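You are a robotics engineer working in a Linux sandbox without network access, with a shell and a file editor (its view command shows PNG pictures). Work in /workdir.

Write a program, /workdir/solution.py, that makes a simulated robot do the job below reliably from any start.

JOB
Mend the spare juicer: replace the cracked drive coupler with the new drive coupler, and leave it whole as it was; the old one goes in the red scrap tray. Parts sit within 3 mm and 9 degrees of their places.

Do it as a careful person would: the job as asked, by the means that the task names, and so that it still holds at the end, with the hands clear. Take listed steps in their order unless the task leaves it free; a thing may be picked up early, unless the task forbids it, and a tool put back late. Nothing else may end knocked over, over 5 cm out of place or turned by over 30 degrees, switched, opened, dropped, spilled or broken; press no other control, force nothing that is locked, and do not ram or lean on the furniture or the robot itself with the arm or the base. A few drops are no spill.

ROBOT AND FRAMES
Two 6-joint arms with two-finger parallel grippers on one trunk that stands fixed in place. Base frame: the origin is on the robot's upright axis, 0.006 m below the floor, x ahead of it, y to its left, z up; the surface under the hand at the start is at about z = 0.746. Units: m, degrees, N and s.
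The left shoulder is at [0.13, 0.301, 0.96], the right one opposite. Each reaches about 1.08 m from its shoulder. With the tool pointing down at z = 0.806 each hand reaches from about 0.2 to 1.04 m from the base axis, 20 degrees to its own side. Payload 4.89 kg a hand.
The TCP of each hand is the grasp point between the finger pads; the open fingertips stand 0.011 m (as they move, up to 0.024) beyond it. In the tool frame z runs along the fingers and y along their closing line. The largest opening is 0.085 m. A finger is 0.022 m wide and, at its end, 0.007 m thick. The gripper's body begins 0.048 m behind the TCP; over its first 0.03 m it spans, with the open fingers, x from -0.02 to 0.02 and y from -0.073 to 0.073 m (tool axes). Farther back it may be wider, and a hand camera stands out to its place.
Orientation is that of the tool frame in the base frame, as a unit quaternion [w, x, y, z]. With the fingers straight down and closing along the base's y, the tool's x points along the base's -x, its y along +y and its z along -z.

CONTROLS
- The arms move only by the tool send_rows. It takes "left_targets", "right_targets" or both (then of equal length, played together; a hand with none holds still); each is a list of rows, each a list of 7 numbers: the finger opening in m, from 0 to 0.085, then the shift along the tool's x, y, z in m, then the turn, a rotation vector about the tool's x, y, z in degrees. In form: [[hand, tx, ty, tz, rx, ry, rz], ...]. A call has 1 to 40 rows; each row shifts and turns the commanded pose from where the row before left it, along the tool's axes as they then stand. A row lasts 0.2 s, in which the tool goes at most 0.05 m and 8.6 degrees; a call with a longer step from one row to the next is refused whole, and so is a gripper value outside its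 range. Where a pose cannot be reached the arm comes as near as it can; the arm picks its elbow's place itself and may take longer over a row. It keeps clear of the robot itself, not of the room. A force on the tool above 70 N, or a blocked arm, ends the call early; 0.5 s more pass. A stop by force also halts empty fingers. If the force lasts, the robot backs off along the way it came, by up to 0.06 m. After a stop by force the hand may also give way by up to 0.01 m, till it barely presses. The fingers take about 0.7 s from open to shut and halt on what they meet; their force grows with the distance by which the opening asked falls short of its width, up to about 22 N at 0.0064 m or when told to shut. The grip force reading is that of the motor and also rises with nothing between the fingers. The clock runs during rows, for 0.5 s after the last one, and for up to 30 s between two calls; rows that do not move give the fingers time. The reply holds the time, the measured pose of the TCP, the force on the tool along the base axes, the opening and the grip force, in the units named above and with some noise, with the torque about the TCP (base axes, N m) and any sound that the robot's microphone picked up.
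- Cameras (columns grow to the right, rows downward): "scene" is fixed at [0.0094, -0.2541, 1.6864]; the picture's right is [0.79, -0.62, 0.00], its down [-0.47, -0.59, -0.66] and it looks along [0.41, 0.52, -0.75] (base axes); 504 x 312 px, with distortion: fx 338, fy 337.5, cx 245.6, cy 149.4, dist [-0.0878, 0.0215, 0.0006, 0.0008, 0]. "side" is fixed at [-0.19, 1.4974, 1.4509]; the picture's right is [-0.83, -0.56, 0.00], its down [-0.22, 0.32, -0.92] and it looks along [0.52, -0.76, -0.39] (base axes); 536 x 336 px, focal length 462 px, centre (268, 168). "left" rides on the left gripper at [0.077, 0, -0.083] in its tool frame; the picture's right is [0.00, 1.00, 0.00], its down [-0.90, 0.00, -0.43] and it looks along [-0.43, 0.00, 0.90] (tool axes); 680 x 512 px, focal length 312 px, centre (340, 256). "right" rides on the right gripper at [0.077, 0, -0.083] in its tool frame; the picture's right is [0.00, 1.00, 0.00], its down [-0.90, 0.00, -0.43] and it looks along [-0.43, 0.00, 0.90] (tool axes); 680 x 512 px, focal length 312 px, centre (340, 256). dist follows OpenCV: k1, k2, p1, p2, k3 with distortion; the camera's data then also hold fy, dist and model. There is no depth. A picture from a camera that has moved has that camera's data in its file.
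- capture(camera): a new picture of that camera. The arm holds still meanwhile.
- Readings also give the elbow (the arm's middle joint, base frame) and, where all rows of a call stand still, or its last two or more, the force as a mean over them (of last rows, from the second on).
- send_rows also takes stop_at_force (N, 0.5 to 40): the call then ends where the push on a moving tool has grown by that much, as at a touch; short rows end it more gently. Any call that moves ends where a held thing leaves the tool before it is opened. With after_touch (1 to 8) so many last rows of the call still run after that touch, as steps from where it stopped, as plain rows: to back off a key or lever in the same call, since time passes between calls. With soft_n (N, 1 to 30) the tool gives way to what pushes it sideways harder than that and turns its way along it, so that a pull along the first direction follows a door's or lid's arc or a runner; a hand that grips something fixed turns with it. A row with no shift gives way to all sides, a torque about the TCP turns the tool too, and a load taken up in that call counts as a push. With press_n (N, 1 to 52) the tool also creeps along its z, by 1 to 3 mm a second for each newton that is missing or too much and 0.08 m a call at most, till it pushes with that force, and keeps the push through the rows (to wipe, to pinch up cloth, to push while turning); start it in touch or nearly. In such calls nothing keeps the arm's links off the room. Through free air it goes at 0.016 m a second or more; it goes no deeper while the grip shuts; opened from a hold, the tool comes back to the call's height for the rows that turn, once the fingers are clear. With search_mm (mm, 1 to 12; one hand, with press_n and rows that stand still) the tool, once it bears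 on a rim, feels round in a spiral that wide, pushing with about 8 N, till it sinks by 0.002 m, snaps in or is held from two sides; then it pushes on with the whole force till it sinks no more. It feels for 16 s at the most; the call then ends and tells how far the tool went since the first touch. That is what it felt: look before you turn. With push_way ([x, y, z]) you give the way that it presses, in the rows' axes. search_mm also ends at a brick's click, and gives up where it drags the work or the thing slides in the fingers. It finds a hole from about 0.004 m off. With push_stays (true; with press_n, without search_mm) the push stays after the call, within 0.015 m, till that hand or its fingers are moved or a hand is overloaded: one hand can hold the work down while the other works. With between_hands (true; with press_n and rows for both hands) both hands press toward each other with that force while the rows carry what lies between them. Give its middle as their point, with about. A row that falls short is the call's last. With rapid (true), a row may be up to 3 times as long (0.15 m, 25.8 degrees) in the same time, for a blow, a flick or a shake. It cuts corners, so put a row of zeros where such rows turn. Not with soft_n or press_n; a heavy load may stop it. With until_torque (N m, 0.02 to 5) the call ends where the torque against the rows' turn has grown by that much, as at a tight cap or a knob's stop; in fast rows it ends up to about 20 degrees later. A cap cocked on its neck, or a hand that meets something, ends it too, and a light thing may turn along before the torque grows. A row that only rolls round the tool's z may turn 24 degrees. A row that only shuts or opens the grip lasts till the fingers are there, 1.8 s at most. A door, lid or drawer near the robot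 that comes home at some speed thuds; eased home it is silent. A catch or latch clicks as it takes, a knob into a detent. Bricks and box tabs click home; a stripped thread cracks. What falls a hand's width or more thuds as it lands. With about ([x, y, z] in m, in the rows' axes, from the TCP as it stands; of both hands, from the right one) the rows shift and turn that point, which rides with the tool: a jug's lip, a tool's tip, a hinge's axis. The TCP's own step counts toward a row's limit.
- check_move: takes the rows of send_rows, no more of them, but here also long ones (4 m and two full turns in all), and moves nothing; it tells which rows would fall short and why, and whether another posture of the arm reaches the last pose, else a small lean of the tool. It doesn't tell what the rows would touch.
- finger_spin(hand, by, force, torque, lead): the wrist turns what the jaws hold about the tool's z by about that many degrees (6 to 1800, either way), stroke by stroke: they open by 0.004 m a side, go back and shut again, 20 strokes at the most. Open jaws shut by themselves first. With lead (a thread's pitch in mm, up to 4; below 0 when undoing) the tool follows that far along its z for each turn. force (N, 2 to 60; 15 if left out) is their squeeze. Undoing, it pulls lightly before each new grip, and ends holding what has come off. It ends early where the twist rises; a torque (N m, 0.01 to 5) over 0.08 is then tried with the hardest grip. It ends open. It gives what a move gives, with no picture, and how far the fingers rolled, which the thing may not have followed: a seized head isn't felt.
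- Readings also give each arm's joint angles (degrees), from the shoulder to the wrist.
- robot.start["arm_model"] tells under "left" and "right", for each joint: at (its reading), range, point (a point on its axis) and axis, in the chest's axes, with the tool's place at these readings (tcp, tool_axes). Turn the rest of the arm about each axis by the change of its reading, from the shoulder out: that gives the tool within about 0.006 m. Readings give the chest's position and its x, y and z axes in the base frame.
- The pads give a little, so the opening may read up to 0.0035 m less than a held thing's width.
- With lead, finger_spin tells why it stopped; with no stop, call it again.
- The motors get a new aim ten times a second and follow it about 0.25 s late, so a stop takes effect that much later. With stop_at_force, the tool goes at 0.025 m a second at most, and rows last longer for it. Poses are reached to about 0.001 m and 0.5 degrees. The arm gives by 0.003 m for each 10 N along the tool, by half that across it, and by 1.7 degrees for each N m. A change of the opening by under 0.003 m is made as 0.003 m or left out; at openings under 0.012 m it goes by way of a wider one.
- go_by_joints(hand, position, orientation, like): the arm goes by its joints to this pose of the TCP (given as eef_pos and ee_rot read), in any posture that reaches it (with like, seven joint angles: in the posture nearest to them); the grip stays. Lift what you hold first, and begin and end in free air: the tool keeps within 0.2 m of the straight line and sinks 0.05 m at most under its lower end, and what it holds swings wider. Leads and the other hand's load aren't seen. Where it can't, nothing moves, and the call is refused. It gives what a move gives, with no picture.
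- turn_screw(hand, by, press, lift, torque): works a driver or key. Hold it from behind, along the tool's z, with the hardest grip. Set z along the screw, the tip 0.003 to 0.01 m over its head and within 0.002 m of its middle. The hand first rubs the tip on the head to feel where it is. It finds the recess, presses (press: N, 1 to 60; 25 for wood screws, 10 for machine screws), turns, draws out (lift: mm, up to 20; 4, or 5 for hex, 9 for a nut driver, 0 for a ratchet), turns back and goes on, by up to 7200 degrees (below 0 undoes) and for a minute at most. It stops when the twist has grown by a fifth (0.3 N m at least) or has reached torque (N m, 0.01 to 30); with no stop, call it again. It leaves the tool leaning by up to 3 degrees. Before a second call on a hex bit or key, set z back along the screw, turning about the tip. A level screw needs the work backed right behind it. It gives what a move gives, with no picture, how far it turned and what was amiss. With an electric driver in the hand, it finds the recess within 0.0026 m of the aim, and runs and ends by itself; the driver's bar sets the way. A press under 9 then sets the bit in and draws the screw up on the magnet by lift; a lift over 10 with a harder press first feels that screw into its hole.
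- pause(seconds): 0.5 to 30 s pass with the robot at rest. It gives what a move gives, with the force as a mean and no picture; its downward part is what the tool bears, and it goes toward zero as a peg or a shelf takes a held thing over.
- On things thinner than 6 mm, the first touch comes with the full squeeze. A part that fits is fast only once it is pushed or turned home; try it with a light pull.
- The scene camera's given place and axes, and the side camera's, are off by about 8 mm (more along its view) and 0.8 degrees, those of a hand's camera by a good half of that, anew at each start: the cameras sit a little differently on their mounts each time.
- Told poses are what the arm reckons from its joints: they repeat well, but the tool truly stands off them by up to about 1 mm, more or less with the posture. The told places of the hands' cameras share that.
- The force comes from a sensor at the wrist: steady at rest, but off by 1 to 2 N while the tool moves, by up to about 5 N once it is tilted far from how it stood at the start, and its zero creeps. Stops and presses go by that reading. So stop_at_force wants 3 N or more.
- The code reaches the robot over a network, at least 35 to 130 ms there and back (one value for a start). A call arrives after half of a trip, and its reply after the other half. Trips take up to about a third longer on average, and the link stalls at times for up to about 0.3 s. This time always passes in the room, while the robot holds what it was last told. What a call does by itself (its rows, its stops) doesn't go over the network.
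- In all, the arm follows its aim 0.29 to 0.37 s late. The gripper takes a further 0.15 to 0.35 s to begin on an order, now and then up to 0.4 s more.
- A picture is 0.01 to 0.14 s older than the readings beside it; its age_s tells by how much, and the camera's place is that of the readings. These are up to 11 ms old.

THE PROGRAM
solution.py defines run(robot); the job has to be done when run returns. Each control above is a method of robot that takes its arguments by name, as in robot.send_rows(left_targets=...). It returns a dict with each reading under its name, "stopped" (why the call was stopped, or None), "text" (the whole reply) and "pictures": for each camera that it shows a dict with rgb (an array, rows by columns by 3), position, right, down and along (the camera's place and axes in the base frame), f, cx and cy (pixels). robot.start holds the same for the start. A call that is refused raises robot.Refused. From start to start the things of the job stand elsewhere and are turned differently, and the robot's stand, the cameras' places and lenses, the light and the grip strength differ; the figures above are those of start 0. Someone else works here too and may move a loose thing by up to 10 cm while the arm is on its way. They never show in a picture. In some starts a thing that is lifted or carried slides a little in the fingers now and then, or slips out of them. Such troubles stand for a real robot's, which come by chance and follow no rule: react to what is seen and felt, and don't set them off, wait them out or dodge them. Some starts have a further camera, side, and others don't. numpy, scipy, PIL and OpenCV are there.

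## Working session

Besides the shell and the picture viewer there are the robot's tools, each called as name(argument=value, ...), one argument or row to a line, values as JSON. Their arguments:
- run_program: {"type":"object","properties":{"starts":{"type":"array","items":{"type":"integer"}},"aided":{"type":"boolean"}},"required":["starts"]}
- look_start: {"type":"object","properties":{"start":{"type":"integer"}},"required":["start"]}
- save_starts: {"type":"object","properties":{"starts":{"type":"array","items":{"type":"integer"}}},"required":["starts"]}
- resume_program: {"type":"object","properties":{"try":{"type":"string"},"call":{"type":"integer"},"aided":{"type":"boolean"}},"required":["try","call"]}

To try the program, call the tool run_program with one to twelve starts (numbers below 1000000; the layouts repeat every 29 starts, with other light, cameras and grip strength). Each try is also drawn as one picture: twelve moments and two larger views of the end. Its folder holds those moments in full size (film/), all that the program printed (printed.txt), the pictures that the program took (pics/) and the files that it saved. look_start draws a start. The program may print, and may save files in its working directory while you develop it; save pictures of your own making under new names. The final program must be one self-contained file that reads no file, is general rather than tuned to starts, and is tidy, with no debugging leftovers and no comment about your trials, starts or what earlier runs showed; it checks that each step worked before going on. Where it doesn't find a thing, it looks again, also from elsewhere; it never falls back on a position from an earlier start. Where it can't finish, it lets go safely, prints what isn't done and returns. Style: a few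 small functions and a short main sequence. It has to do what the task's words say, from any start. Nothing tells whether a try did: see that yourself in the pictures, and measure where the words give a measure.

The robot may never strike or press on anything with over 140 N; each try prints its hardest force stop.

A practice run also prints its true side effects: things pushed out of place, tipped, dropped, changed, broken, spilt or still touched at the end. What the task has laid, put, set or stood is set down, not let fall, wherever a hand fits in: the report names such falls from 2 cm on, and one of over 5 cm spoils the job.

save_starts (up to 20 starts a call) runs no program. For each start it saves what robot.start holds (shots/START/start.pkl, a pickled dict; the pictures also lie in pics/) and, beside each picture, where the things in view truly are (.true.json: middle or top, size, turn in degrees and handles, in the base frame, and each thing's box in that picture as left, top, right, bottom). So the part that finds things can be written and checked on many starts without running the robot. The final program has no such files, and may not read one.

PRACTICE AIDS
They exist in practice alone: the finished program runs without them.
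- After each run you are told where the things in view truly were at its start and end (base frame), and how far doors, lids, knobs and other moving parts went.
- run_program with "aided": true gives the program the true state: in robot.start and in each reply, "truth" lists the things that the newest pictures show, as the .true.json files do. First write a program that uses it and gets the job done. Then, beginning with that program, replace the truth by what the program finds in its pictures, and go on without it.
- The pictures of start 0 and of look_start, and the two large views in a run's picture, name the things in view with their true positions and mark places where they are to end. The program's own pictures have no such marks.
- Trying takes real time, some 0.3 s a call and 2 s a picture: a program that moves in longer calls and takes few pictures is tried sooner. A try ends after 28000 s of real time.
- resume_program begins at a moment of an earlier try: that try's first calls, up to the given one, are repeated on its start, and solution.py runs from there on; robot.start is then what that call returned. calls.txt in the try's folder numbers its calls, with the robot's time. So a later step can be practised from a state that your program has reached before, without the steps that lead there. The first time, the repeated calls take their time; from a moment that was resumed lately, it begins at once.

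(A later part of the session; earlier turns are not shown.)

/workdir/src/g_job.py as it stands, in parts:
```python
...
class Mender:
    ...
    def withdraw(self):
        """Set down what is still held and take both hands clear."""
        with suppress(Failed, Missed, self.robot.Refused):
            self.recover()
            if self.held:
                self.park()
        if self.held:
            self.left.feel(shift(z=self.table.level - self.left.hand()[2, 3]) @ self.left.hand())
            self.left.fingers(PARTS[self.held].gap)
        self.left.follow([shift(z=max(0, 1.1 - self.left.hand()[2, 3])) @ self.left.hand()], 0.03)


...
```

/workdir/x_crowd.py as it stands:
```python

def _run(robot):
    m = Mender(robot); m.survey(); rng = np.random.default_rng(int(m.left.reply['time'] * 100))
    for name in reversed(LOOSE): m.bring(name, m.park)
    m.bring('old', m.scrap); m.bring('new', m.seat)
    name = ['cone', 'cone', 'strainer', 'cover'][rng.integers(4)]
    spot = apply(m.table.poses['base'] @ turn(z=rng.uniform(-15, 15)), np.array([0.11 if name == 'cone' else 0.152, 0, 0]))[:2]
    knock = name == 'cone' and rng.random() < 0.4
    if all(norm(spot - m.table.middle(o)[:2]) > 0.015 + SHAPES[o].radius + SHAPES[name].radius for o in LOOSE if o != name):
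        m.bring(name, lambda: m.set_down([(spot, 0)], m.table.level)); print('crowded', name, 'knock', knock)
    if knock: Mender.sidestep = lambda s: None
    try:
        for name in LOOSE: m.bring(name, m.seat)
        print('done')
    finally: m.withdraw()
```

```bash
cd /workdir && cat src/d_view.py; cat build.py; cat rep.py
```

```text
# ---------------------------------------------------------------- seeing

CELL = 0.005
GRID = np.dstack(np.mgrid[0.1:1.35:CELL, -0.6:1.1:CELL])
NO_OFFSET = np.zeros((1, 3))


def fingertip(opening):
    """How far the fingertips stand beyond the TCP."""
    return np.interp(opening, [0, 0.03, 0.05, 0.07, 0.085], [0.024, 0.0235, 0.0205, 0.016, 0.011])


def offsets(span, step, heights=(0,)):
    steps = np.arange(-span, span + step / 2, step)
    return np.array(list(product(steps, steps, heights)))


def sample(image, pixels):
    return cv2.remap(image, np.float32(pixels), None, cv2.INTER_LINEAR)


def depth_in(cells):
    """How far each cell lies inside a region of the grid."""
    return ndimage.distance_transform_edt(cells) * CELL


class View:
    """A picture of the left hand's camera."""

    def __init__(self, picture, hand, opening):
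        self.told = shift(*picture['position'])
        self.told[:3, :3] = np.transpose([picture['right'], picture['down'], picture['along']])
        self.focal, self.centre = picture['f'], np.array([picture['cx'], picture['cy']]) - 0.5
        self.hand, self.opening = hand, opening
        rgb = np.float32(picture['rgb'])
        self.tone = cv2.GaussianBlur(np.sqrt(rgb + 20), (0, 0), 0.8)
        self.log = np.log(cv2.GaussianBlur(rgb, (0, 0), 1.2) + 12)
        grey = (np.ptp(self.log, axis=2) < 0.35) & (rgb.mean(2) > 35)
        self.log -= np.percentile(self.log[grey].mean(1), 25)
        slope = (cv2.Sobel(self.tone, -1, 1, 0) + 1j * cv2.Sobel(self.tone, -1, 0, 1)) / 8
        doubled = (slope ** 2).sum(2)
        doubled /= abs(doubled) + 0.15
        glare = ndimage.binary_erosion(rgb.min(2) > 240)
        grain = np.dstack([doubled.real, doubled.imag, np.float32(1 - glare / 2)])
        self.grain = {blur: cv2.GaussianBlur(grain, (0, 0), blur) for blur in (0.5, 2)}

    def in_fingers(self, points):
        x, y, z = np.moveaxis(apply(inv(self.hand), points), -1, 0)
        back, out = z + fingertip(self.opening), abs(y) - self.opening / 2
        return ((back > -0.002) & (abs(x) < 0.013 + 0.15 * back) & (out < 0.011 + 0.7 * back)
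                & (out > -0.001 - np.maximum(back - 0.045, 0)))

    def nearest_edges(self, pixels, normals, reach):
        """Offset along each normal to the likeliest edge of the picture, and its weight."""
        steps = np.arange(-reach - 1.5, reach + 1.6, 0.5)
        line = sample(self.tone, pixels[:, None] + steps[:, None] * normals[:, None])
        slope = norm(line[:, 2:] - line[:, :-2], axis=2)
        before, peak, after = slope[:, :-2], slope[:, 1:-1], slope[:, 2:]
        offset = steps[2:-2] + 0.25 * (after - before) / (abs(2 * peak - before - after) + 1e-6)
        weight = (peak > before) * (peak >= after) * peak ** 2 / (peak ** 2 + 0.3)
        best = np.arange(len(pixels)), (weight * np.exp(-(steps[2:-2] / reach) ** 2)).argmax(1)
        return offset[best], weight[best]


class Scene:
    """Where the parts are thought to be, how big they are and how the camera sits on its mount."""

    def __init__(self):
        self.poses, self.scale, self.mount = {}, 1.04, np.eye(4)

    def middle(self, name):
        return apply(self.poses[name], np.array([0, 0, SHAPES[name].height * self.scale / 2]))

    def span(self, name, pose):
        """Lowest and highest z of a part in this pose."""
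        r, z = SHAPES[name].hull.T * self.scale
        z, r = pose[2, 3] + z * pose[2, 2], r * norm(pose[:2, 2])
        return min(z - r), max(z + r)

    def summit(self, names):
        return max(self.span(name, self.poses[name])[1] for name in names)

    def seat(self, name):
        return self.poses['base'] @ shift(z=PARTS[name].seat * self.scale)

    def rest(self, name, pose, floor):
        return shift(z=floor - self.span(name, pose)[0]) @ pose

    def postures(self, name, leans, floors):
        """A part at the origin, upright or leaning so much in any direction, on each of these floors."""
        poses = [turn(z=yaw(self.poses['base']) + angle) for angle in ((0, 30, 60) if name in COUPLERS else (0,))]
        poses += [turn(z=angle) @ turn(y=lean) @ shift(z=-0.025) for angle, lean in product(range(0, 360, 15), leans)]
        return [self.rest(name, pose, floor) for pose, floor in product(poses, floors)]

    def place(self, names, pose):
        """Give the first part this pose; the others go with it."""
        motion = pose @ inv(self.poses.setdefault(names[0], pose))
        self.poses.update({name: motion @ self.poses[name] for name in names})

    def project(self, view, points):
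        local = apply(inv(view.told @ self.mount), points)
        return view.centre + view.focal * local[..., :2] / np.maximum(local[..., 2:], 0.001)

    def in_view(self, view, points):
        """Which points lie in the picture and not behind a finger."""
        eye = (view.told @ self.mount)[:3, 3]
        seen = (abs(self.project(view, points) - view.centre) < view.centre - 6).all(-1)
        rays = points[seen][:, None] - eye
        ways = np.minimum(np.arange(0.06, 0.16, 0.007)[:, None] / norm(rays, axis=2, keepdims=True), 1)
        seen[seen] = ~view.in_fingers(eye + rays * ways).any(1)
        return seen

    def visible(self, view, points, owner):
        """Which points of a part are hidden by nothing; the cover is clear."""
        eye = (view.told @ self.mount)[:3, 3]
        seen = self.in_view(view, points)
        for name, pose in self.poses.items():
            if (name == owner or name != 'cover') and norm((pose - self.poses[owner])[:2, 3]) < 0.15:
                start, end = (apply(inv(pose), p) / self.scale for p in (points[seen, None], eye))
                rays = start + unit(end - start) * np.arange(0.0015, 0.13, 0.002)[:, None]
                seen[seen] = ~SHAPES[name].holds(rays).any(1)
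        return seen

    def edges(self, view, names):
        """The visible edges of these parts, each as two close points in the base frame."""
        found = []
        for name in names:
            pose = self.poses[name]
            points, along = SHAPES[name].edges((inv(pose) @ view.told @ self.mount)[:3, 3] / self.scale)
            pairs = apply(pose, np.stack([points, points + 0.001 * along]) * self.scale)
            found.append(pairs[:, self.visible(view, pairs[0], name)])
        return np.concatenate(found, 1)

    def trace(self, view, edges):
        """Pixels and normals of edges in the picture."""
        pixels, ahead = self.project(view, edges)
        return pixels, unit(ahead - pixels)[..., ::-1] * (1, -1)

    def match(self, views, names, shifts=NO_OFFSET, blur=0.5, doubt=20):
        """How well the parts' edges agree with the pictures (up to 1), for each shift; doubt favours many edges."""
        total, count = np.zeros(len(shifts)), doubt
        for view in views:
            edges = self.edges(view, names)
            if edges.size:
                pixels, normals = self.trace(view, edges[:, None] + shifts[:, None])
                grain = sample(view.grain[blur], pixels)
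                u, v = np.moveaxis(normals, -1, 0)
                total += (grain[..., 0] * (u * u - v * v) + grain[..., 1] * 2 * u * v).sum(1)
                count += grain[..., 2].sum(1)
        return total / count

    def rank(self, views, names, guesses, shifts):
        """Each guessed pose at its best shift, the likeliest first."""
        found = []
        for guess in guesses:
            self.place(names, guess)
            scores = self.match(views, names, shifts, blur=2)
            found.append((scores.max(), shift(*shifts[scores.argmax()]) @ guess))
        return [pose for _, pose in sorted(found, key=lambda pair: -pair[0])]

    def fit(self, views, names, freedom, reaches=(5, 3, 2, 2)):
        """Move the parts as one until their edges lie on those of the pictures; tell how well they do.

        freedom holds the expected errors of x, y, z and of the turns about the part's axes; then,
        for a calibration, those of the scale and of the camera's mount.
        """
        freedom = np.r_[freedom, np.zeros(13 - len(freedom))]
        poses, scale, mount = dict(self.poses), self.scale, self.mount
        pivot = poses[names[0]] @ shift(z=SHAPES[names[0]].height / 2)
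        freedom[5] *= len(SHAPES[names[0]].straight) > 0

        def adopt(guess):
            change = np.zeros(13)
            change[freedom > 0] = guess * freedom[freedom > 0]
            grow = np.diag([1 + change[6]] * 3 + [1])
            motion = shift(*change[:3]) @ pivot @ turn(*change[3:6]) @ grow @ inv(pivot)
            self.poses.update({name: motion @ poses[name] @ inv(grow) for name in names})
            self.scale, self.mount = scale * grow[0, 0], mount @ shift(*change[7:10]) @ turn(*change[10:])
            return motion

        def errors(guess):
            motion = adopt(guess)
            misses = [weight * np.arcsinh(2 * ((self.project(view, apply(motion, points)) - seen) * normals).sum(1))
                      for view, points, seen, normals, weight in pairs]
            return np.concatenate([*misses, 2 * guess])

        guess = np.zeros(np.count_nonzero(freedom))
        for reach in reaches:
            back, pairs = inv(adopt(guess)), []
            for view in views:
                edges = self.edges(view, names)
                if edges.size:
                    pixels, normals = self.trace(view, edges)
                    offset, weight = view.nearest_edges(pixels, normals, reach)
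                    pairs.append((view, apply(back, edges[0]), pixels + offset[:, None] * normals, normals, weight))
            guess = least_squares(errors, guess, max_nfev=8).x
        adopt(guess)
        return self.match(views, names)[0]

    def choose(self, views, names, guesses, freedom):
        """Fit the parts from each of these poses and keep the best; tell how good that is."""
        found = [(0, self.poses.get(names[0], shift()))]
        for guess in guesses:
            self.place(names, guess)
            found.append((self.fit(views, names, freedom), self.poses[names[0]]))
        score, pose = max(found, key=lambda pair: pair[0])
        self.place(names, pose)
        if names[0] in PERIODS:
            self.find_turn(views, names[0])
            score = self.fit(views, names, freedom)
        return score

    def calibrate(self, near, far):
        """From pictures of the whole juicer: its pose and size, and the camera's place on its mount."""
        rough, names = self.poses['strainer'], ['strainer', 'cover', 'bowl']
        rows, values = [np.diag([0, 0, 0, 0.2, 0.2, 0.2, 0.04])], [np.zeros(7)]
        self.assemble(rough)
        for view in near:
            guesses = [shift(z=z) @ rough for z in np.arange(-0.04, 0.041, 0.004)]
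            self.choose([view], names, self.rank([view], names, guesses, offsets(0.036, 0.002))[:3], [0.01] * 3)
            seen = self.poses['strainer'][:3, 3]
            rows.append(np.c_[np.eye(3), -view.told[:3, :3], view.told[:3, 3] - seen])
            values.append(seen)
        answer = np.linalg.lstsq(np.vstack(rows), np.concatenate(values), rcond=None)[0]
        self.mount, self.scale = shift(*answer[3:6]), self.scale * (1 + answer[6])
        self.assemble(shift(*answer[:3]))
        freedom = [0.01] * 3 + [0, 0, 5, 0.03] + [0.01] * 3 + [0.6] * 3
        self.fit(near + far, WHOLE, freedom)
        self.find_turn(near, 'bowl')
        self.assemble(shift(*self.poses['strainer'][:3, 3]) @ turn(z=yaw(self.poses['bowl'])))
        for _ in range(6):
            scale, score = self.scale, self.fit(near + far, WHOLE, freedom)
            if abs(self.scale - scale) < 0.002:
                break
        return score > 0.38 and all(self.match([view], WHOLE) > 0.3 for view in near) and 0.88 < self.scale < 1.2

    def find_turn(self, views, name):
        """Turn a part to where the pictures show its spout or its ribs, if they do."""
        def score(angle, doubt=300 * len(views)):
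            self.poses[name] = last @ turn(z=angle)
            return self.match(views, [name], doubt=doubt)[0]

        last, period, best = self.poses[name], PERIODS[name], 0
        for steps in (np.arange(period), np.arange(-15, 15, 0.3)):
            best = max(wrap(best + steps, period), key=score)
        better = score(best, 1000) > score(0, 1000) + 0.008 and score(best, 20) > score(0, 20) + 0.03
        self.poses[name] = last @ turn(z=best) if better else last

    def askew(self, view, names):
        """Tell whether these loose parts lean on the juicer or the spout has left its place."""
        poses = dict(self.poses)
        seen = self.choose([view], names, [poses['bowl']], [0.005, 0.005, 0.004, 8, 8, 5]) > 0.35
        off = split(inv(self.seat('bowl')) @ self.poses['bowl'])
        if seen and (norm(off[3:5]) > 2.5 or abs(off[5]) > 20):
            return True
        self.poses = poses
        return False

    def assemble(self, strainer):
        """The whole juicer round a strainer in this pose."""
        self.poses = {'base': strainer @ shift(z=-PARTS['strainer'].seat * self.scale)}
        self.poses.update({name: self.seat(name) for name in WHOLE[1:]})


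import glob,sys,dims,textwrap
def fmt(rows): return '['+', '.join('('+',\0'.join('%g'%round(float(v),1) for v in r)+')' for r in rows)+']'
def shape(v,head,ind,tail):
    out=textwrap.fill(head+('Reamer(' if 'cone' in head else 'Shape(')+fmt(v[0])+(',' if v[1] else ')'+tail),118,subsequent_indent=' '*(len(head)+7))
    if v[1]: out+='\n'+textwrap.fill(' '*(len(head)+6)+fmt(v[1])+')'+tail,118,subsequent_indent=' '*(len(head)+7))
    return out.replace('\0',' ')
def source(debug):
    sp=dims.specs(dims.D)
    sh=shape(sp['old'],'COUPLER = ',0,'')+"\nSHAPES = {\n    'old': COUPLER,\n    'new': COUPLER,\n"+'\n'.join(shape(v,"    '%s': "%k,4,',') for k,v in sp.items() if k not in('old','new'))+'\n}'
    return ''.join(open(f).read() for f in sorted(glob.glob('/workdir/src/*.py')) if debug or 'z_' not in f).replace('@SHAPES@',sh)
if __name__=='__main__':
    s=source('clean' not in sys.argv)+''.join(open(f).read() for f in sys.argv[1:] if f.endswith('.py')); compile(s,'solution.py','exec'); open('/workdir/solution.py','w').write(s); print(s.count('\n'),'lines')
import sys,re,glob
for d in sorted(glob.glob(f'runs/{sys.argv[1]}_*'),key=lambda d:int(d.split('start')[1].split('_')[0])):
    L=open(d+'/out.txt').read().split('\n'); o=[]; seat=None; run=[]
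    def flush():
        global run
        if run: o.append(' '.join(run) if len(run)<4 else '%s..(%d)..%s'%(run[0],len(run),run[-1]))
        run=[]
    for i,l in enumerate(L):
        m=re.search(r'> (\w+) \(?\'?(\w+)',l)
        if m:
            flush(); seat=m[1]=='seat'
            if seat: o.append('|'+m[2][:3])
            if m[1] in('recover','search','sidestep') and int(l.split()[1][1:])>20 and i<len(L)-8: o.append('<%s %s %s>'%(m[1][:3],m[2][:3],l.split()[1]))
        if seat and 'felt' in l: run.append(l.replace(']',' ').replace('[',' ').split()[-1])
        if 'TROUBLE' in l and int(l.split()[-1])>3: o.append('T'+l.split()[-1])
        if 'DROP' in l: o.append(l[l.index('DROP'):])
        if "['" in l and not any(l[l.index("['"):] in x for x in o): o.append(l.split()[1]+l[l.index("['"):])
    last={}
    for l in L:
        m=re.search(r'fit p\d+ (\w+)\S* (\S+) .*ERR \w+ \[(.*)\] yaw (\S+) tilt (\S+)',l)
        if m: last[m[1]]='%s:%s/%.1f'%(m[1][:3],m[2][1:],max(abs(float(v)) for v in m[3].split()))
    low={}
    for l,n in zip(L,L[1:]):
        m=re.search(r'fit p\d+ (\w+)\S* (\S+) ',l)
        if m and ('rec' in n or 'hold' in n): k=m[1][:3]+('H' if 'hold' in n else ''); low[k]=min(low.get(k,1),float(m[2]))
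        if 'calib' in l: low['cal']=float(l.split('[')[1].split(']')[0])/100
    if 'low' in sys.argv: last={k:'%s%d'%(k,100*v) for k,v in sorted(low.items())}
    print((d[14:]+' '+' '.join(o))[:420],'#',' '.join(last.values()) if len(sys.argv)>2 else '')
```

run_program(
  starts=[3008,3011],
  aided=true,
)

```text
start 3008: the program ran to its end; ended at 560 s after 210 calls; force stops 0; side effects: none; picture: runs/036_start3008/film.png
truly, at the start (base frame, m): spare juicer middle [0.615, 0.228, 0.796], turned -80.0 degrees; new drive coupler middle [0.453, 0.16, 0.77], turned 73.0 degrees; juicer bowl middle [0.6, 0.225, 0.863], turned -80.0 degrees; pulp strainer middle [0.615, 0.228, 0.892], turned -80.0 degrees; reamer cone middle [0.615, 0.228, 0.909], turned -80.0 degrees; juicer cover middle [0.615, 0.228, 0.932], turned -80.0 degrees; scrap tray top [0.379, -0.234, 0.741], turned -99.0 degrees; red scrap tray middle [0.379, -0.234, 0.752], turned -99.0 degrees
truly, at the end (base frame, m): spare juicer middle [0.615, 0.228, 0.796], turned -80.0 degrees; new drive coupler middle [0.616, 0.227, 0.868], turned 100.0 degrees; juicer bowl middle [0.6, 0.225, 0.863], turned -79.0 degrees; pulp strainer middle [0.616, 0.227, 0.892], turned -77.0 degrees; reamer cone middle [0.616, 0.227, 0.909], turned -81.0 degrees; juicer cover middle [0.616, 0.229, 0.932], turned -81.0 degrees; cracked drive coupler middle [0.378, -0.237, 0.774], turned -80.0 degrees; scrap tray top [0.379, -0.234, 0.741], turned -99.0 degrees; spare juicer leaflet middle [0.909, 0.398, 0.873], turned -91.0 degrees
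crowded strainer knock False
done

start 3011: the program ran to its end; ended at 568 s after 208 calls; force stops 0; side effects: none; picture: runs/036_start3011/film.png
truly, at the start (base frame, m): spare juicer middle [0.517, 0.112, 0.795], turned -87.0 degrees; new drive coupler middle [0.44, 0.398, 0.768], turned 12.0 degrees; juicer bowl middle [0.501, 0.111, 0.863], turned -87.0 degrees; pulp strainer middle [0.517, 0.112, 0.893], turned -87.0 degrees; reamer cone middle [0.517, 0.112, 0.91], turned -87.0 degrees; juicer cover middle [0.517, 0.112, 0.933], turned -87.0 degrees; scrap tray top [0.378, -0.221, 0.738], turned -97.0 degrees; spare juicer leaflet middle [0.782, 0.391, 0.866], turned -90.0 degrees; red scrap tray middle [0.378, -0.221, 0.748], turned -97.0 degrees
truly, at the end (base frame, m): spare juicer middle [0.517, 0.112, 0.795], turned -87.0 degrees; new drive coupler middle [0.517, 0.112, 0.868], turned 4.0 degrees; juicer bowl middle [0.501, 0.111, 0.863], turned -86.0 degrees; pulp strainer middle [0.517, 0.112, 0.893], turned -85.0 degrees; reamer cone middle [0.517, 0.112, 0.91], turned -86.0 degrees; juicer cover middle [0.518, 0.112, 0.933], turned -86.0 degrees; cracked drive coupler middle [0.378, -0.224, 0.772], turned -86.0 degrees; scrap tray top [0.378, -0.221, 0.738], turned -97.0 degrees
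crowded cover knock False
done
```

```bash
cd /workdir && python3 rep.py 036; sed -i "s/name = \['cone', 'cone', 'strainer', 'cover'\]\[rng.integers(4)\]/name = ['cone', 'cone', 'cone', 'cone', 'strainer'][rng.integers(5)]/; s/^        print('done')/        m.check_juicer(); print('done')/" x_crowd.py && python3 build.py x_crowd.py
```

```text
3008 |new 23.2 0. -1.5 T5 |bow 13.4 5.7 <sid str c166> |str 5.6 |con 6.1 |cov 7. # 
3011 |new 24.5 0.1 -6.2 T8 |bow 6.1 |str 5.9 |con 6.7 <sid cov c194> |cov 6.1 # 
1264 lines
```

run_program(
  starts=[3008,3000,3002,3009,3005,3010],
  aided=true,
)

```text
start 3008: the program ran to its end; ended at 633 s after 241 calls; force stops 0; side effects: none; picture: runs/037_start3008/film.png
truly, at the start (base frame, m): spare juicer middle [0.615, 0.228, 0.796], turned -80.0 degrees; new drive coupler middle [0.453, 0.16, 0.77], turned 73.0 degrees; juicer bowl middle [0.6, 0.225, 0.863], turned -80.0 degrees; pulp strainer middle [0.615, 0.228, 0.892], turned -80.0 degrees; reamer cone middle [0.615, 0.228, 0.909], turned -80.0 degrees; juicer cover middle [0.615, 0.228, 0.932], turned -80.0 degrees; scrap tray top [0.379, -0.234, 0.741], turned -99.0 degrees; red scrap tray middle [0.379, -0.234, 0.752], turned -99.0 degrees
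truly, at the end (base frame, m): spare juicer middle [0.615, 0.228, 0.796], turned -80.0 degrees; new drive coupler middle [0.616, 0.227, 0.868], turned 100.0 degrees; juicer bowl middle [0.602, 0.225, 0.863], turned -80.0 degrees; pulp strainer middle [0.617, 0.227, 0.892], turned -81.0 degrees; reamer cone middle [0.616, 0.227, 0.909], turned -81.0 degrees; juicer cover middle [0.616, 0.228, 0.932], turned -77.0 degrees; cracked drive coupler middle [0.378, -0.238, 0.774], turned -80.0 degrees; scrap tray top [0.379, -0.234, 0.741], turned -99.0 degrees; spare juicer leaflet middle [0.909, 0.398, 0.873], turned -91.0 degrees
crowded cone knock False
done

start 3000: the program ran to its end; ended at 565 s after 212 calls; force stops 0; side effects: none; picture: runs/037_start3000/film.png
truly, at the start (base frame, m): spare juicer middle [0.503, 0.285, 0.803], turned -114.0 degrees; new drive coupler middle [0.564, 0.524, 0.775], turned -4.0 degrees; juicer bowl middle [0.489, 0.291, 0.872], turned -114.0 degrees; pulp strainer middle [0.503, 0.285, 0.903], turned -114.0 degrees; reamer cone middle [0.503, 0.285, 0.92], turned -114.0 degrees; juicer cover middle [0.503, 0.285, 0.943], turned -114.0 degrees; scrap tray top [0.378, -0.097, 0.744], turned -95.0 degrees; red scrap tray middle [0.378, -0.097, 0.755], turned -95.0 degrees
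truly, at the end (base frame, m): spare juicer middle [0.503, 0.285, 0.803], turned -114.0 degrees; new drive coupler middle [0.503, 0.285, 0.877], turned -23.0 degrees; juicer bowl middle [0.489, 0.292, 0.872], turned -114.0 degrees; pulp strainer middle [0.504, 0.285, 0.903], turned -114.0 degrees; reamer cone middle [0.503, 0.285, 0.92], turned -113.0 degrees; juicer cover middle [0.504, 0.286, 0.943], turned -113.0 degrees; cracked drive coupler middle [0.378, -0.102, 0.779], turned -114.0 degrees; scrap tray top [0.378, -0.097, 0.744], turned -95.0 degrees
crowded strainer knock False
done

start 3002: the program ran to its end; ended at 618 s after 233 calls; force stops 0; side effects: none; picture: runs/037_start3002/film.png
truly, at the start (base frame, m): spare juicer middle [0.538, 0.188, 0.794], turned -10.0 degrees; new drive coupler middle [0.383, 0.254, 0.768], turned 78.0 degrees; juicer bowl middle [0.536, 0.173, 0.86], turned -10.0 degrees; pulp strainer middle [0.538, 0.188, 0.889], turned -10.0 degrees; reamer cone middle [0.538, 0.188, 0.906], turned -10.0 degrees; juicer cover middle [0.538, 0.188, 0.928], turned -10.0 degrees; scrap tray top [0.486, -0.202, 0.739], turned -82.0 degrees; red scrap tray middle [0.486, -0.202, 0.749], turned -82.0 degrees; spare juicer leaflet middle [0.831, 0.43, 0.875], turned -89.0 degrees
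truly, at the end (base frame, m): spare juicer middle [0.538, 0.188, 0.794], turned -10.0 degrees; new drive coupler middle [0.539, 0.188, 0.865], turned 81.0 degrees; juicer bowl middle [0.536, 0.173, 0.86], turned -10.0 degrees; pulp strainer middle [0.539, 0.188, 0.889], turned -9.0 degrees; reamer cone middle [0.539, 0.189, 0.906], turned -10.0 degrees; juicer cover middle [0.539, 0.188, 0.928], turned -9.0 degrees; cracked drive coupler middle [0.486, -0.203, 0.772], turned -9.0 degrees; scrap tray top [0.486, -0.202, 0.739], turned -82.0 degrees
crowded cone knock False
done

start 3009: the program ran to its end; ended at 865 s after 328 calls; force stops 0; side effects: none; picture: runs/037_start3009/film.png
truly, at the start (base frame, m): spare juicer middle [0.709, 0.129, 0.794], turned -124.0 degrees; new drive coupler middle [0.654, 0.304, 0.767], turned -29.0 degrees; juicer bowl middle [0.696, 0.138, 0.862], turned -124.0 degrees; pulp strainer middle [0.709, 0.129, 0.892], turned -124.0 degrees; reamer cone middle [0.709, 0.129, 0.909], turned -124.0 degrees; juicer cover middle [0.709, 0.129, 0.932], turned -124.0 degrees; scrap tray top [0.453, -0.138, 0.737], turned -103.0 degrees; juice glass middle [0.83, -0.331, 0.785], turned -103.0 degrees; red scrap tray middle [0.453, -0.138, 0.748], turned -103.0 degrees
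truly, at the end (base frame, m): spare juicer middle [0.709, 0.129, 0.794], turned -124.0 degrees; new drive coupler middle [0.709, 0.129, 0.867], turned -34.0 degrees; juicer bowl middle [0.696, 0.138, 0.862], turned -125.0 degrees; pulp strainer middle [0.709, 0.129, 0.892], turned -112.0 degrees; reamer cone middle [0.709, 0.128, 0.909], turned -124.0 degrees; juicer cover middle [0.71, 0.13, 0.932], turned -124.0 degrees; cracked drive coupler middle [0.452, -0.141, 0.771], turned -124.0 degrees; scrap tray top [0.453, -0.138, 0.737], turned -103.0 degrees
crowded cone knock True
cone: it did not go in; trying again
done

start 3005: the program ran to its end; ended at 629 s after 247 calls; force stops 1, the hardest at 71 N; side effects: none; picture: runs/037_start3005/film.png
truly, at the start (base frame, m): spare juicer middle [0.768, 0.09, 0.79], turned -134.0 degrees; new drive coupler middle [0.889, 0.241, 0.764], turned 104.0 degrees; juicer bowl middle [0.758, 0.101, 0.856], turned -134.0 degrees; pulp strainer middle [0.768, 0.09, 0.885], turned -134.0 degrees; reamer cone middle [0.768, 0.09, 0.902], turned -134.0 degrees; juicer cover middle [0.768, 0.09, 0.924], turned -134.0 degrees; scrap tray top [0.511, -0.091, 0.735], turned -122.0 degrees; red scrap tray middle [0.511, -0.091, 0.747], turned -122.0 degrees; juice glass middle [0.802, -0.398, 0.784], turned -122.0 degrees
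truly, at the end (base frame, m): spare juicer middle [0.771, 0.09, 0.79], turned -135.0 degrees; new drive coupler middle [0.771, 0.09, 0.861], turned 135.0 degrees; juicer bowl middle [0.76, 0.101, 0.856], turned -136.0 degrees; pulp strainer middle [0.77, 0.091, 0.885], turned -136.0 degrees; reamer cone middle [0.77, 0.09, 0.902], turned -136.0 degrees; juicer cover middle [0.769, 0.09, 0.924], turned -143.0 degrees; cracked drive coupler middle [0.511, -0.093, 0.768], turned -136.0 degrees; scrap tray top [0.511, -0.091, 0.735], turned -122.0 degrees
crowded cone knock False
done

start 3010: the program ran to its end; ended at 573 s after 218 calls; force stops 0; side effects: none; picture: runs/037_start3010/film.png
truly, at the start (base frame, m): spare juicer middle [0.58, 0.219, 0.804], turned -49.0 degrees; new drive coupler middle [0.503, 0.394, 0.777], turned 41.0 degrees; juicer bowl middle [0.568, 0.209, 0.872], turned -49.0 degrees; pulp strainer middle [0.58, 0.219, 0.903], turned -49.0 degrees; reamer cone middle [0.58, 0.219, 0.92], turned -49.0 degrees; juicer cover middle [0.58, 0.219, 0.943], turned -49.0 degrees; scrap tray top [0.374, -0.124, 0.746], turned -96.0 degrees; red scrap tray middle [0.374, -0.124, 0.757], turned -96.0 degrees; juice glass middle [0.77, -0.274, 0.79], turned -96.0 degrees
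truly, at the end (base frame, m): spare juicer middle [0.58, 0.219, 0.804], turned -49.0 degrees; new drive coupler middle [0.58, 0.219, 0.878], turned 41.0 degrees; juicer bowl middle [0.569, 0.21, 0.872], turned -48.0 degrees; pulp strainer middle [0.581, 0.221, 0.903], turned -47.0 degrees; reamer cone middle [0.58, 0.219, 0.92], turned -49.0 degrees; juicer cover middle [0.581, 0.22, 0.943], turned -48.0 degrees; cracked drive coupler middle [0.375, -0.127, 0.781], turned -49.0 degrees; scrap tray top [0.374, -0.124, 0.747], turned -96.0 degrees
crowded strainer knock False
done
```

```bash
cd /workdir && python3 rep.py 037; grep -n "force" runs/037_start3005/out.txt | grep -v "has grown\|touch" | head; grep -n -B12 -A6 "70 N\|above" runs/037_start3005/out.txt | cut -c1-200 | head -50
```

```text
3000 |new 23.1 0. -8.3 T21 |bow 5.8 <sid str c165> |str 5.5 |con 5.8 |cov 5.8 # 
3002 |new 21.2 0. -6.6 T23 |bow 6.9 |str 6.5 <sid con c181> <sea con c192> |con 6.7 |cov 6. # 
3005 |new 5.5 0.1 -0.7 |bow 12.4 11.9 5.7 |str 5. <sid con c186> <sea con c197> |con 6.6 |cov 6.9 c237['stops so far: 1, the hardest at 71 N'] # 
3008 |new 24.1 0.2 -1.4 |bow 13.7 5.2 |str 5.8 <sid con c188> <sea con c199> |con 6. |cov 4.9 # 
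3009 |new 4.8 0. -1.9 |bow 5.5 |str 5.9 <sea con c189> |con |bow 13.6 13. 5.7 |str 6. <rec Non c283> <sea con c286> |con 6. |cov 6.3 # 
3010 |new 23.2 0.4 -5.8 T16 |bow 5.5 <sid str c171> |str 5.6 |con 6.2 |cov 6.5 # 
36:103 c28       l 23 [820.5 359.3 812.9   0.2  -0.2 136.3] F [ 0.6 -0.8  2. ] o 24.8 76.5 stopped in row 20 (left hand): the force on the tool changed by as much as was a 
61:136 c42       l 24 [610.3  60.5 759.6  -0.7  -1.6 136.9] F [ 0.1 -0.6 -0.3] o 52.4 74.9 stopped in row 20 (left hand): the force on the tool changed by as much as was a 
86:166 c56       l 24 [ 657.8 -133.5  778.1   -1.     1.4  136.3] F [ 0.8 -0.3 -0.6] o 5.1 74.6 stopped in row 21 (left hand): the force on the tool changed by as much as was a 
111:206 c70       l 24 [895.6 461.  782.9   0.9  -0.6 138.9] F [ 0.2 -0.4 -1.1] o 4.8 73.4 stopped in row 21 (left hand): the force on the tool changed by as much as was a 
129:238 c80       r 9 [ 755.    79.3  856.5   33.9  -47.3 -144.1] F [1.3 3.3 3.1] o 54.4 0.5 stopped in row 6 (right hand): the force on the tool changed by as much as was a 
150:284 c96       l 24 [511.  -93.  795.8   0.1  -0.2  44.5] F [ 1.1 -0.5  0.5] o 15.6 77.1 stopped in row 21 (left hand): the force on the tool changed by as much as was a 
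181:320 c115       l 13 [770.3  91.1 879.9  -1.2   0.5 134.3] F [-0.2 -0.8  0.8] o 15.6 76.6 stopped in row 12 (left hand): the force on the tool changed by as much as was a 
215:372 c137       l 23 [670.4 148.7 764.3  -4.6 -10.8 135.1] F [ 0.5 -0.8  1.1] o 52.4 74.2 stopped in row 20 (left hand): the force on the tool changed by as much as was a 
241:416 c152       l 23 [724.2  42.6 887.7   0.9  -0.5 136.8] F [ 0.7 -0.4 -1.9] o 4.8 74.3 stopped in row 20 (left hand): the force on the tool changed by as much as was a 
247:427 c156       l 11 [725.1  42.6 887.4   1.   -0.6 138.3] F [ 1.4 -0.2 -1. ] o 4.8 73.7 stopped in row 8 (left hand): the force on the tool changed by as much as was as 
```

```bash
cd /workdir && cat seg.sh; ./seg.sh 037_start3005 222 250 | cut -c1-230; echo; ./seg.sh 037_start3005 180 203 | cut -c1-200 | grep -v "fit p.* 0\.[012]"
```

```text
# seg.sh run from to [filter]
awk -v a=$2 -v b=$3 '{c=substr($2,2)+0} c>=a&&c<=b' runs/$1/out.txt | sed -E "s/stopped in row ([0-9]+) \((left|right) hand\): the force on the tool changed.*/TOUCH r\1/; s/\['stops so far.*//; s/base\+[a-z+]*/stack/; s/ +/ /g; s/\[ /[/g; s/^ ?[0-9]+ c/c/" | grep -E "${4:-.}" | cut -c1-150
c222 l 1 [820.7 359.5 810.1 0.4 -0. 136.1] F [0.5 0.1 0.3] o 24.8 76.5 
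c223 l 8 [820.5 359.2 850.1 0.4 -0. 136.1] F [0.8 0.1 -1.3] o 24.8 76.8 
c224 fit p61 cover 0.49 [820.1 359.6 771.5 0. 1.1 136.2] ERR cover [-0.2 -0.4 0.4] yaw 0.2 tilt 1.1/0
c224 hold [0.2 0.4 -78.6 1. -0.6 0.1]
c224 > seat cover
c225 l 16 [767.2 89.6 1024.6 -0. -1.2 135.2] F [1.2 0.2 -0.7] o 24.8 77.2 
c226 fit p62 cover 0.40 [768.4 89.7 946.2 -0.4 -0.1 135.2] ERR cover [0.4 -0.1 0.2] yaw 0.2 tilt 0.4/1
c226 hold [0.4 0.3 -78.4 1.1 -0.6 0.1]
c227 l 3 [768.2 89.4 1021.5 0.6 -1.2 135.2] F [0.8 -0.7 -1.1] o 24.8 76.5 
c228 l 18 [766.9 89.7 967.3 0.6 -1.2 135.2] F [0.8 -0.1 0. ] o 24.8 77.6 TOUCH r17
c228 felt left [-0.5 0.6 6.9]
c229 l 1 [766.9 89.8 967.3 0.6 -1.2 135.2] F [1.1 0. 0.1] o 49.6 0.1 
c230 l 7 [766. 89.2 1017.2 0.6 -1.2 135.2] F [0.8 0.1 -0.7] o 49.6 0.0 
c230 > confirm ('cover',)
c231 l 5 [768.2 89.6 1005.8 -0.1 0. 135.2] F [1. -0.5 -0.4] o 85.3 0.0 
c232 fit p63 cover 0.59 [767.1 90. 888. -0. 0. 135.2] ERR cover [-0.9 -0. 0.9] yaw 0.2 tilt 0.0/0
c232 rec True ERR cover [-0.9 -0. 0.9] yaw 0.2 tilt 0.0/0
c232 > grip ('cover',)
c233 l 5 [767.4 90.5 1016.8 -0.1 0. 135.2] F [1.1 -0.5 -0.5] o 50.3 0.0 
c234 l 15 [767.3 90.5 966.9 -0.1 0. 135.2] F [1.2 -0.6 0.2] o 50.3 0.0 
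c234 felt left [0.2 0.5 -0.1]
c235 l 1 [767.4 90.3 967.1 0.1 -0. 135.3] F [0.6 -0.5 -0.2] o 24.8 76.6 
c236 l 3 [769.4 91. 967.1 0.1 -0. 135.3] F [0.7 -0.4 -0.7] o 24.8 76.7 
c236 felt left [-0.7 -0. 0. ]
c237 l 1 [769.3 90.9 967.3 0. 0.1 135.2] F [1.2 -0.5 0.2] o 50.3 1.8 stopped in row 1 (left hand): the force on the tool passed its limit at 71 N (th 
c238 l 7 [769.2 90.4 1017.2 -0.1 0.1 135.2] F [0.8 -0.3 -0.9] o 50.3 0.1 
c238 > confirm ('cover',)
c239 l 5 [769.9 90.5 1005.8 -0.1 -0.2 135.2] F [1.3 -0.3 -0.1] o 85.3 0.1 
c240 fit p64 cover 0.59 [768.2 90.8 888.1 -0. 0. 135.2] ERR cover [-0.8 0.8 1. ] yaw 8.2 tilt 0.0/0
c240 rec True ERR cover [-0.8 0.8 1. ] yaw 8.2 tilt 0.0/0
c240 > check_juicer None
c241 l 5 [768. 90.7 1005.6 -0.1 -0.2 135.2] F [1.5 -0.7 -0.5] o 85.3 0.1 
c242 fit p65 stack 0.40 [769.9 90.9 731.8 -0. 0. 134.8] ERR base [-1.1 0.9 1. ] yaw -0.2 tilt 0.0/0
c242 rec True ERR base [-1.1 0.9 1. ] yaw -0.2 tilt 0.0/0
c243 fit p66 bowl+strainer+cone+cover 0.43 [769.8 91.4 829.5 0.6 -0.4 134.5] ERR bowl [-0.9 0.8 1.7] yaw 0.5 tilt 0.8/0
c243 > recover None
c244 l 8 [768. 90.7 1005.6 -0.1 -0.2 135.2] F [1.4 -0.5 -0.2] o 85.3 0.1 
c245 l 8 [767.7 90.6 1065.2 0.5 0. 135.2] F [0.7 -0.5 -0.9] o 85.3 0.0 
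c246 r 5 [359.8 -620.2 1200.4 0.1 0.1 146.3] F [-0.5 0.6 0.5] o 54.4 0.2 
c247 l 4 [768.1 90.7 1100.6 0.5 0. 135.2] F [1. -0.5 -0.7] o 85.3 0.0 
c247 cpu 147.573340941

c180 l 9 [672.9 150.5 875.1 0.2 -0.2 136.2] F [0.6 -0.3 0.2] o 85.3 0.1 
c181 rec True ERR cone [-0.9 0.6 3.7] yaw 0.7 tilt 0.0/0
c181 > pick ('cone',)
c181 > grip ('cone',)
c183 l 8 [658.2 164.2 806.4 -13.5 -14.5 136.8] F [0.4 -1.2 0.1] o 75.1 0.1 
c184 l 15 [671. 152.6 760. -14. -14.6 136.7] F [0.3 -0.9 0.7] o 75.1 0.1 
c184 felt left [0.1 -0.1 0.3]
c185 l 1 [671. 152.5 760.1 -14. -14.7 136.8] F [0.2 -0.8 0.6] o 52.4 74.7 
c186 l 8 [671.1 152.3 799.9 -14. -14.7 136.8] F [0.2 -1. -1.4] o 52.4 74.3 
c186 > sidestep cone
c188 l 5 [650.4 152.7 800.2 -14. -14.7 136.8] F [1.1 -1. -0.9] o 52.4 74.1 
c189 hold [8. 0.3 -24.9 0.4 -21.2 -1. ]
c189 > park cone
c191 l 7 [609.4 61.3 827.7 -14.2 -15.5 136.3] F [0.6 -1.2 -1.1] o 52.4 74.7 
c192 fit p52 cone 0.39 [609.7 59.9 802. -0.1 0.7 134.7] ERR cone [-2. 1. 3.2] yaw -1.3 tilt 0.7/1
c192 hold [8.1 1.1 -24.4 1.1 -21.4 -1.5]
c193 l 23 [609.3 60.5 760.5 -14.2 -15.9 136.3] F [0.6 -1.4 0.4] o 52.4 74.6 TOUCH r19
c193 felt left [0.4 -0.6 16.6]
c194 l 1 [609.3 60.5 760.5 -14.2 -15.9 136.3] F [0.4 -1.4 0.3] o 75.1 0.1 
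c195 l 7 [595.7 72.6 806.8 -14.2 -15.9 136.3] F [0.2 -0.9 -0.3] o 75.1 0.1 
c195 > confirm ('cone',)
c196 l 8 [609.6 58.9 833.6 -0.2 0.2 134.7] F [0.7 -0.5 -0.4] o 85.3 0.1 
c197 rec True ERR cone [-0.4 -0.3 1.8] yaw -0.4 tilt 0.0/0
c197 > locate ('cone',)
c197 > search ('cone',)
c198 l 9 [611.1 57.8 991.4 -0.2 0.3 146.4] F [0.6 -0.1 -0.3] o 85.3 0.1 
c200 l 18 [611.5 57.5 1031.8 0.3 -0.1 -113.3] F [1. -0.3 -0.6] o 85.3 0.1 
c201 fit p55 cone 0.83 [612.8 58. 735.3 0.5 -5.5 136.7] ERR cone [-1.9 -0.2 4.4] yaw 0.7 tilt 5.5/0
c202 l 19 [610.6 57.4 837.1 0.1 -0. 136.9] F [0.9 -0.1 0.3] o 85.3 0.1 
c203 rec True ERR cone [-0.5 -0. 2.4] yaw -0.7 tilt 0.0/0
c203 > pick ('cone',)
c203 > grip ('cone',)
```

```bash
cd /workdir && grep -l "passed its limit" runs/0[2-3]*/out.txt | while read f; do echo $f $(grep "passed its limit" $f | sed -E 's/ +/ /g; s/stopped in row ([0-9]+).*limit at/row \1/' | cut -c1-130); done; grep -n "'cover': Shape" -A3 solution.py; grep "^237" runs/037_start3005/calls.txt | cut -c1-600
```

```text
runs/023_start1046/out.txt 322 c117 l 40 [592.5 160.7 882.3 -0.2 -1.9 179.4] F [-0.7 -0.8 1.8] o 15.8 26.0 row 8 70 N (th ['stops so far: 1, the hardest at 7
runs/024_start23/out.txt 587 c241 l 3 [ 429.2 300.3 901.2 0.1 0. -138.8] F [-3. -2. -6.] o 16.0 92.1 row 3 79 N (th ['stops so far: 1, the hardest at 79 N' 603 c250 l 3 [ 432.8 298.4 900. -0.1 -0.4 -138.8] F [ -0.5 -0.3 -10.8] o 16.0 93.1 row 3 95 N (th ['stops so far: 2, the hardest a 619 c259 l 3 [ 432.7 300. 894.6 0. -0.4 -138.9] F [ -2.3 -0.7 -16.3] o 16.0 92.3 row 2 96 N (th ['stops so far: 3, the hardest at 636 c268 l 3 [ 434.5 299.8 890.3 -0.3 -0.1 -138.9] F [-0.9 -1.1 -7.3] o 16.0 93.1 row 2 101 N (t ['stops so far: 4, the hardest at 653 c276 l 3 [ 434.5 299.6 890. -0.3 0.1 -138.8] F [ -0.4 0.8 -10.4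] o 16.0 92.8 row 2 86 N (th ['stops so far: 5, the hardest at
runs/024_start24/out.txt 627 c255 l 40 [687.1 98.4 821.8 91.8 -18.3 21. ] F [-46.9 -31.8 -77.2] o 82.9 0.0 row 2 210 N (t ['the left wrist leant on somethi 648 c257 l 8 [561.3 -71.6 802.6 61. -74.9 23.6] F [ 559.2 430.5 -621. ] o 51.4 0.1 row 1 1106 N ( ['the left wrist leant on someth 663 c258 r 5 [ 350.9 -623. 1204.5 -0.6 -1.2 145.6] F [-1.5 -1. 1.4] o 56.0 0.1 row 1 1025 N ( ['the left upper arm leant on someth 674 c259 l 8 [-448.5 754.1 564.9 -72.7 64.7 -131.5] F [-326.3 -571.1 -469.8] o 0.0 0.1 row 1 817 N (t ['the left forearm leant on 681 c260 l 8 [-283.1 968.9 610.7 -41.4 87.4 -148.7] F [-447.1 -461.9 -539.6] o 0.0 0.0 row 1 840 N (t ['the left forearm leant on 689 c261 r 5 [ 362. -615.3 1201. -0.8 -1.2 145.9] F [0. 0.3 1.3] o 56.0 0.0 row 1 800 N (t ['hardest press of base, trunk or arm s 702 c262 l 19 [ 181.9 1052.8 626.2 30.2 92.1 143.1] F [-301.8 -374. -551.4] o 0.0 0.0 row 1 882 N (t ['the left upper arm leant on
runs/033_start3000/out.txt 331 c118 l 40 [504.1 284.7 889.5 -0.3 -0.8 156.8] F [-4.3 -1. 1. ] o 16.3 28.6 row 10 70 N (t ['stops so far: 1, the hardest at 70
runs/033_start3010/out.txt 323 c119 l 40 [ 581.4 220.4 890.5 0.3 -0.1 -137.9] F [-2.5 -1. 0.6] o 16.0 49.7 row 4 70 N (th ['stops so far: 1, the hardest at 7
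runs/037_start3005/out.txt 607 c237 l 1 [769.3 90.9 967.3 0. 0.1 135.2] F [ 1.2 -0.5 0.2] o 50.3 1.8 row 1 71 N (th ['stops so far: 1, the hardest at 71 N']
158:    'cover': Shape([(0, 0.4), (66.6, 0.4), (66.6, 27.6), (62.1, 27.6), (46.7, 50.9), (11.3, 50.9), (11.3, 70),
159-                    (0, 70)]),
160-}
161-
237 607.0 s send_rows
```

```bash
cd /workdir && sed -i 's/with suppress(Failed, Missed, self.robot.Refused):/with suppress(Exception):/' src/g_job.py && python3 build.py && cp -r src src_037
```

```text
1249 lines
```

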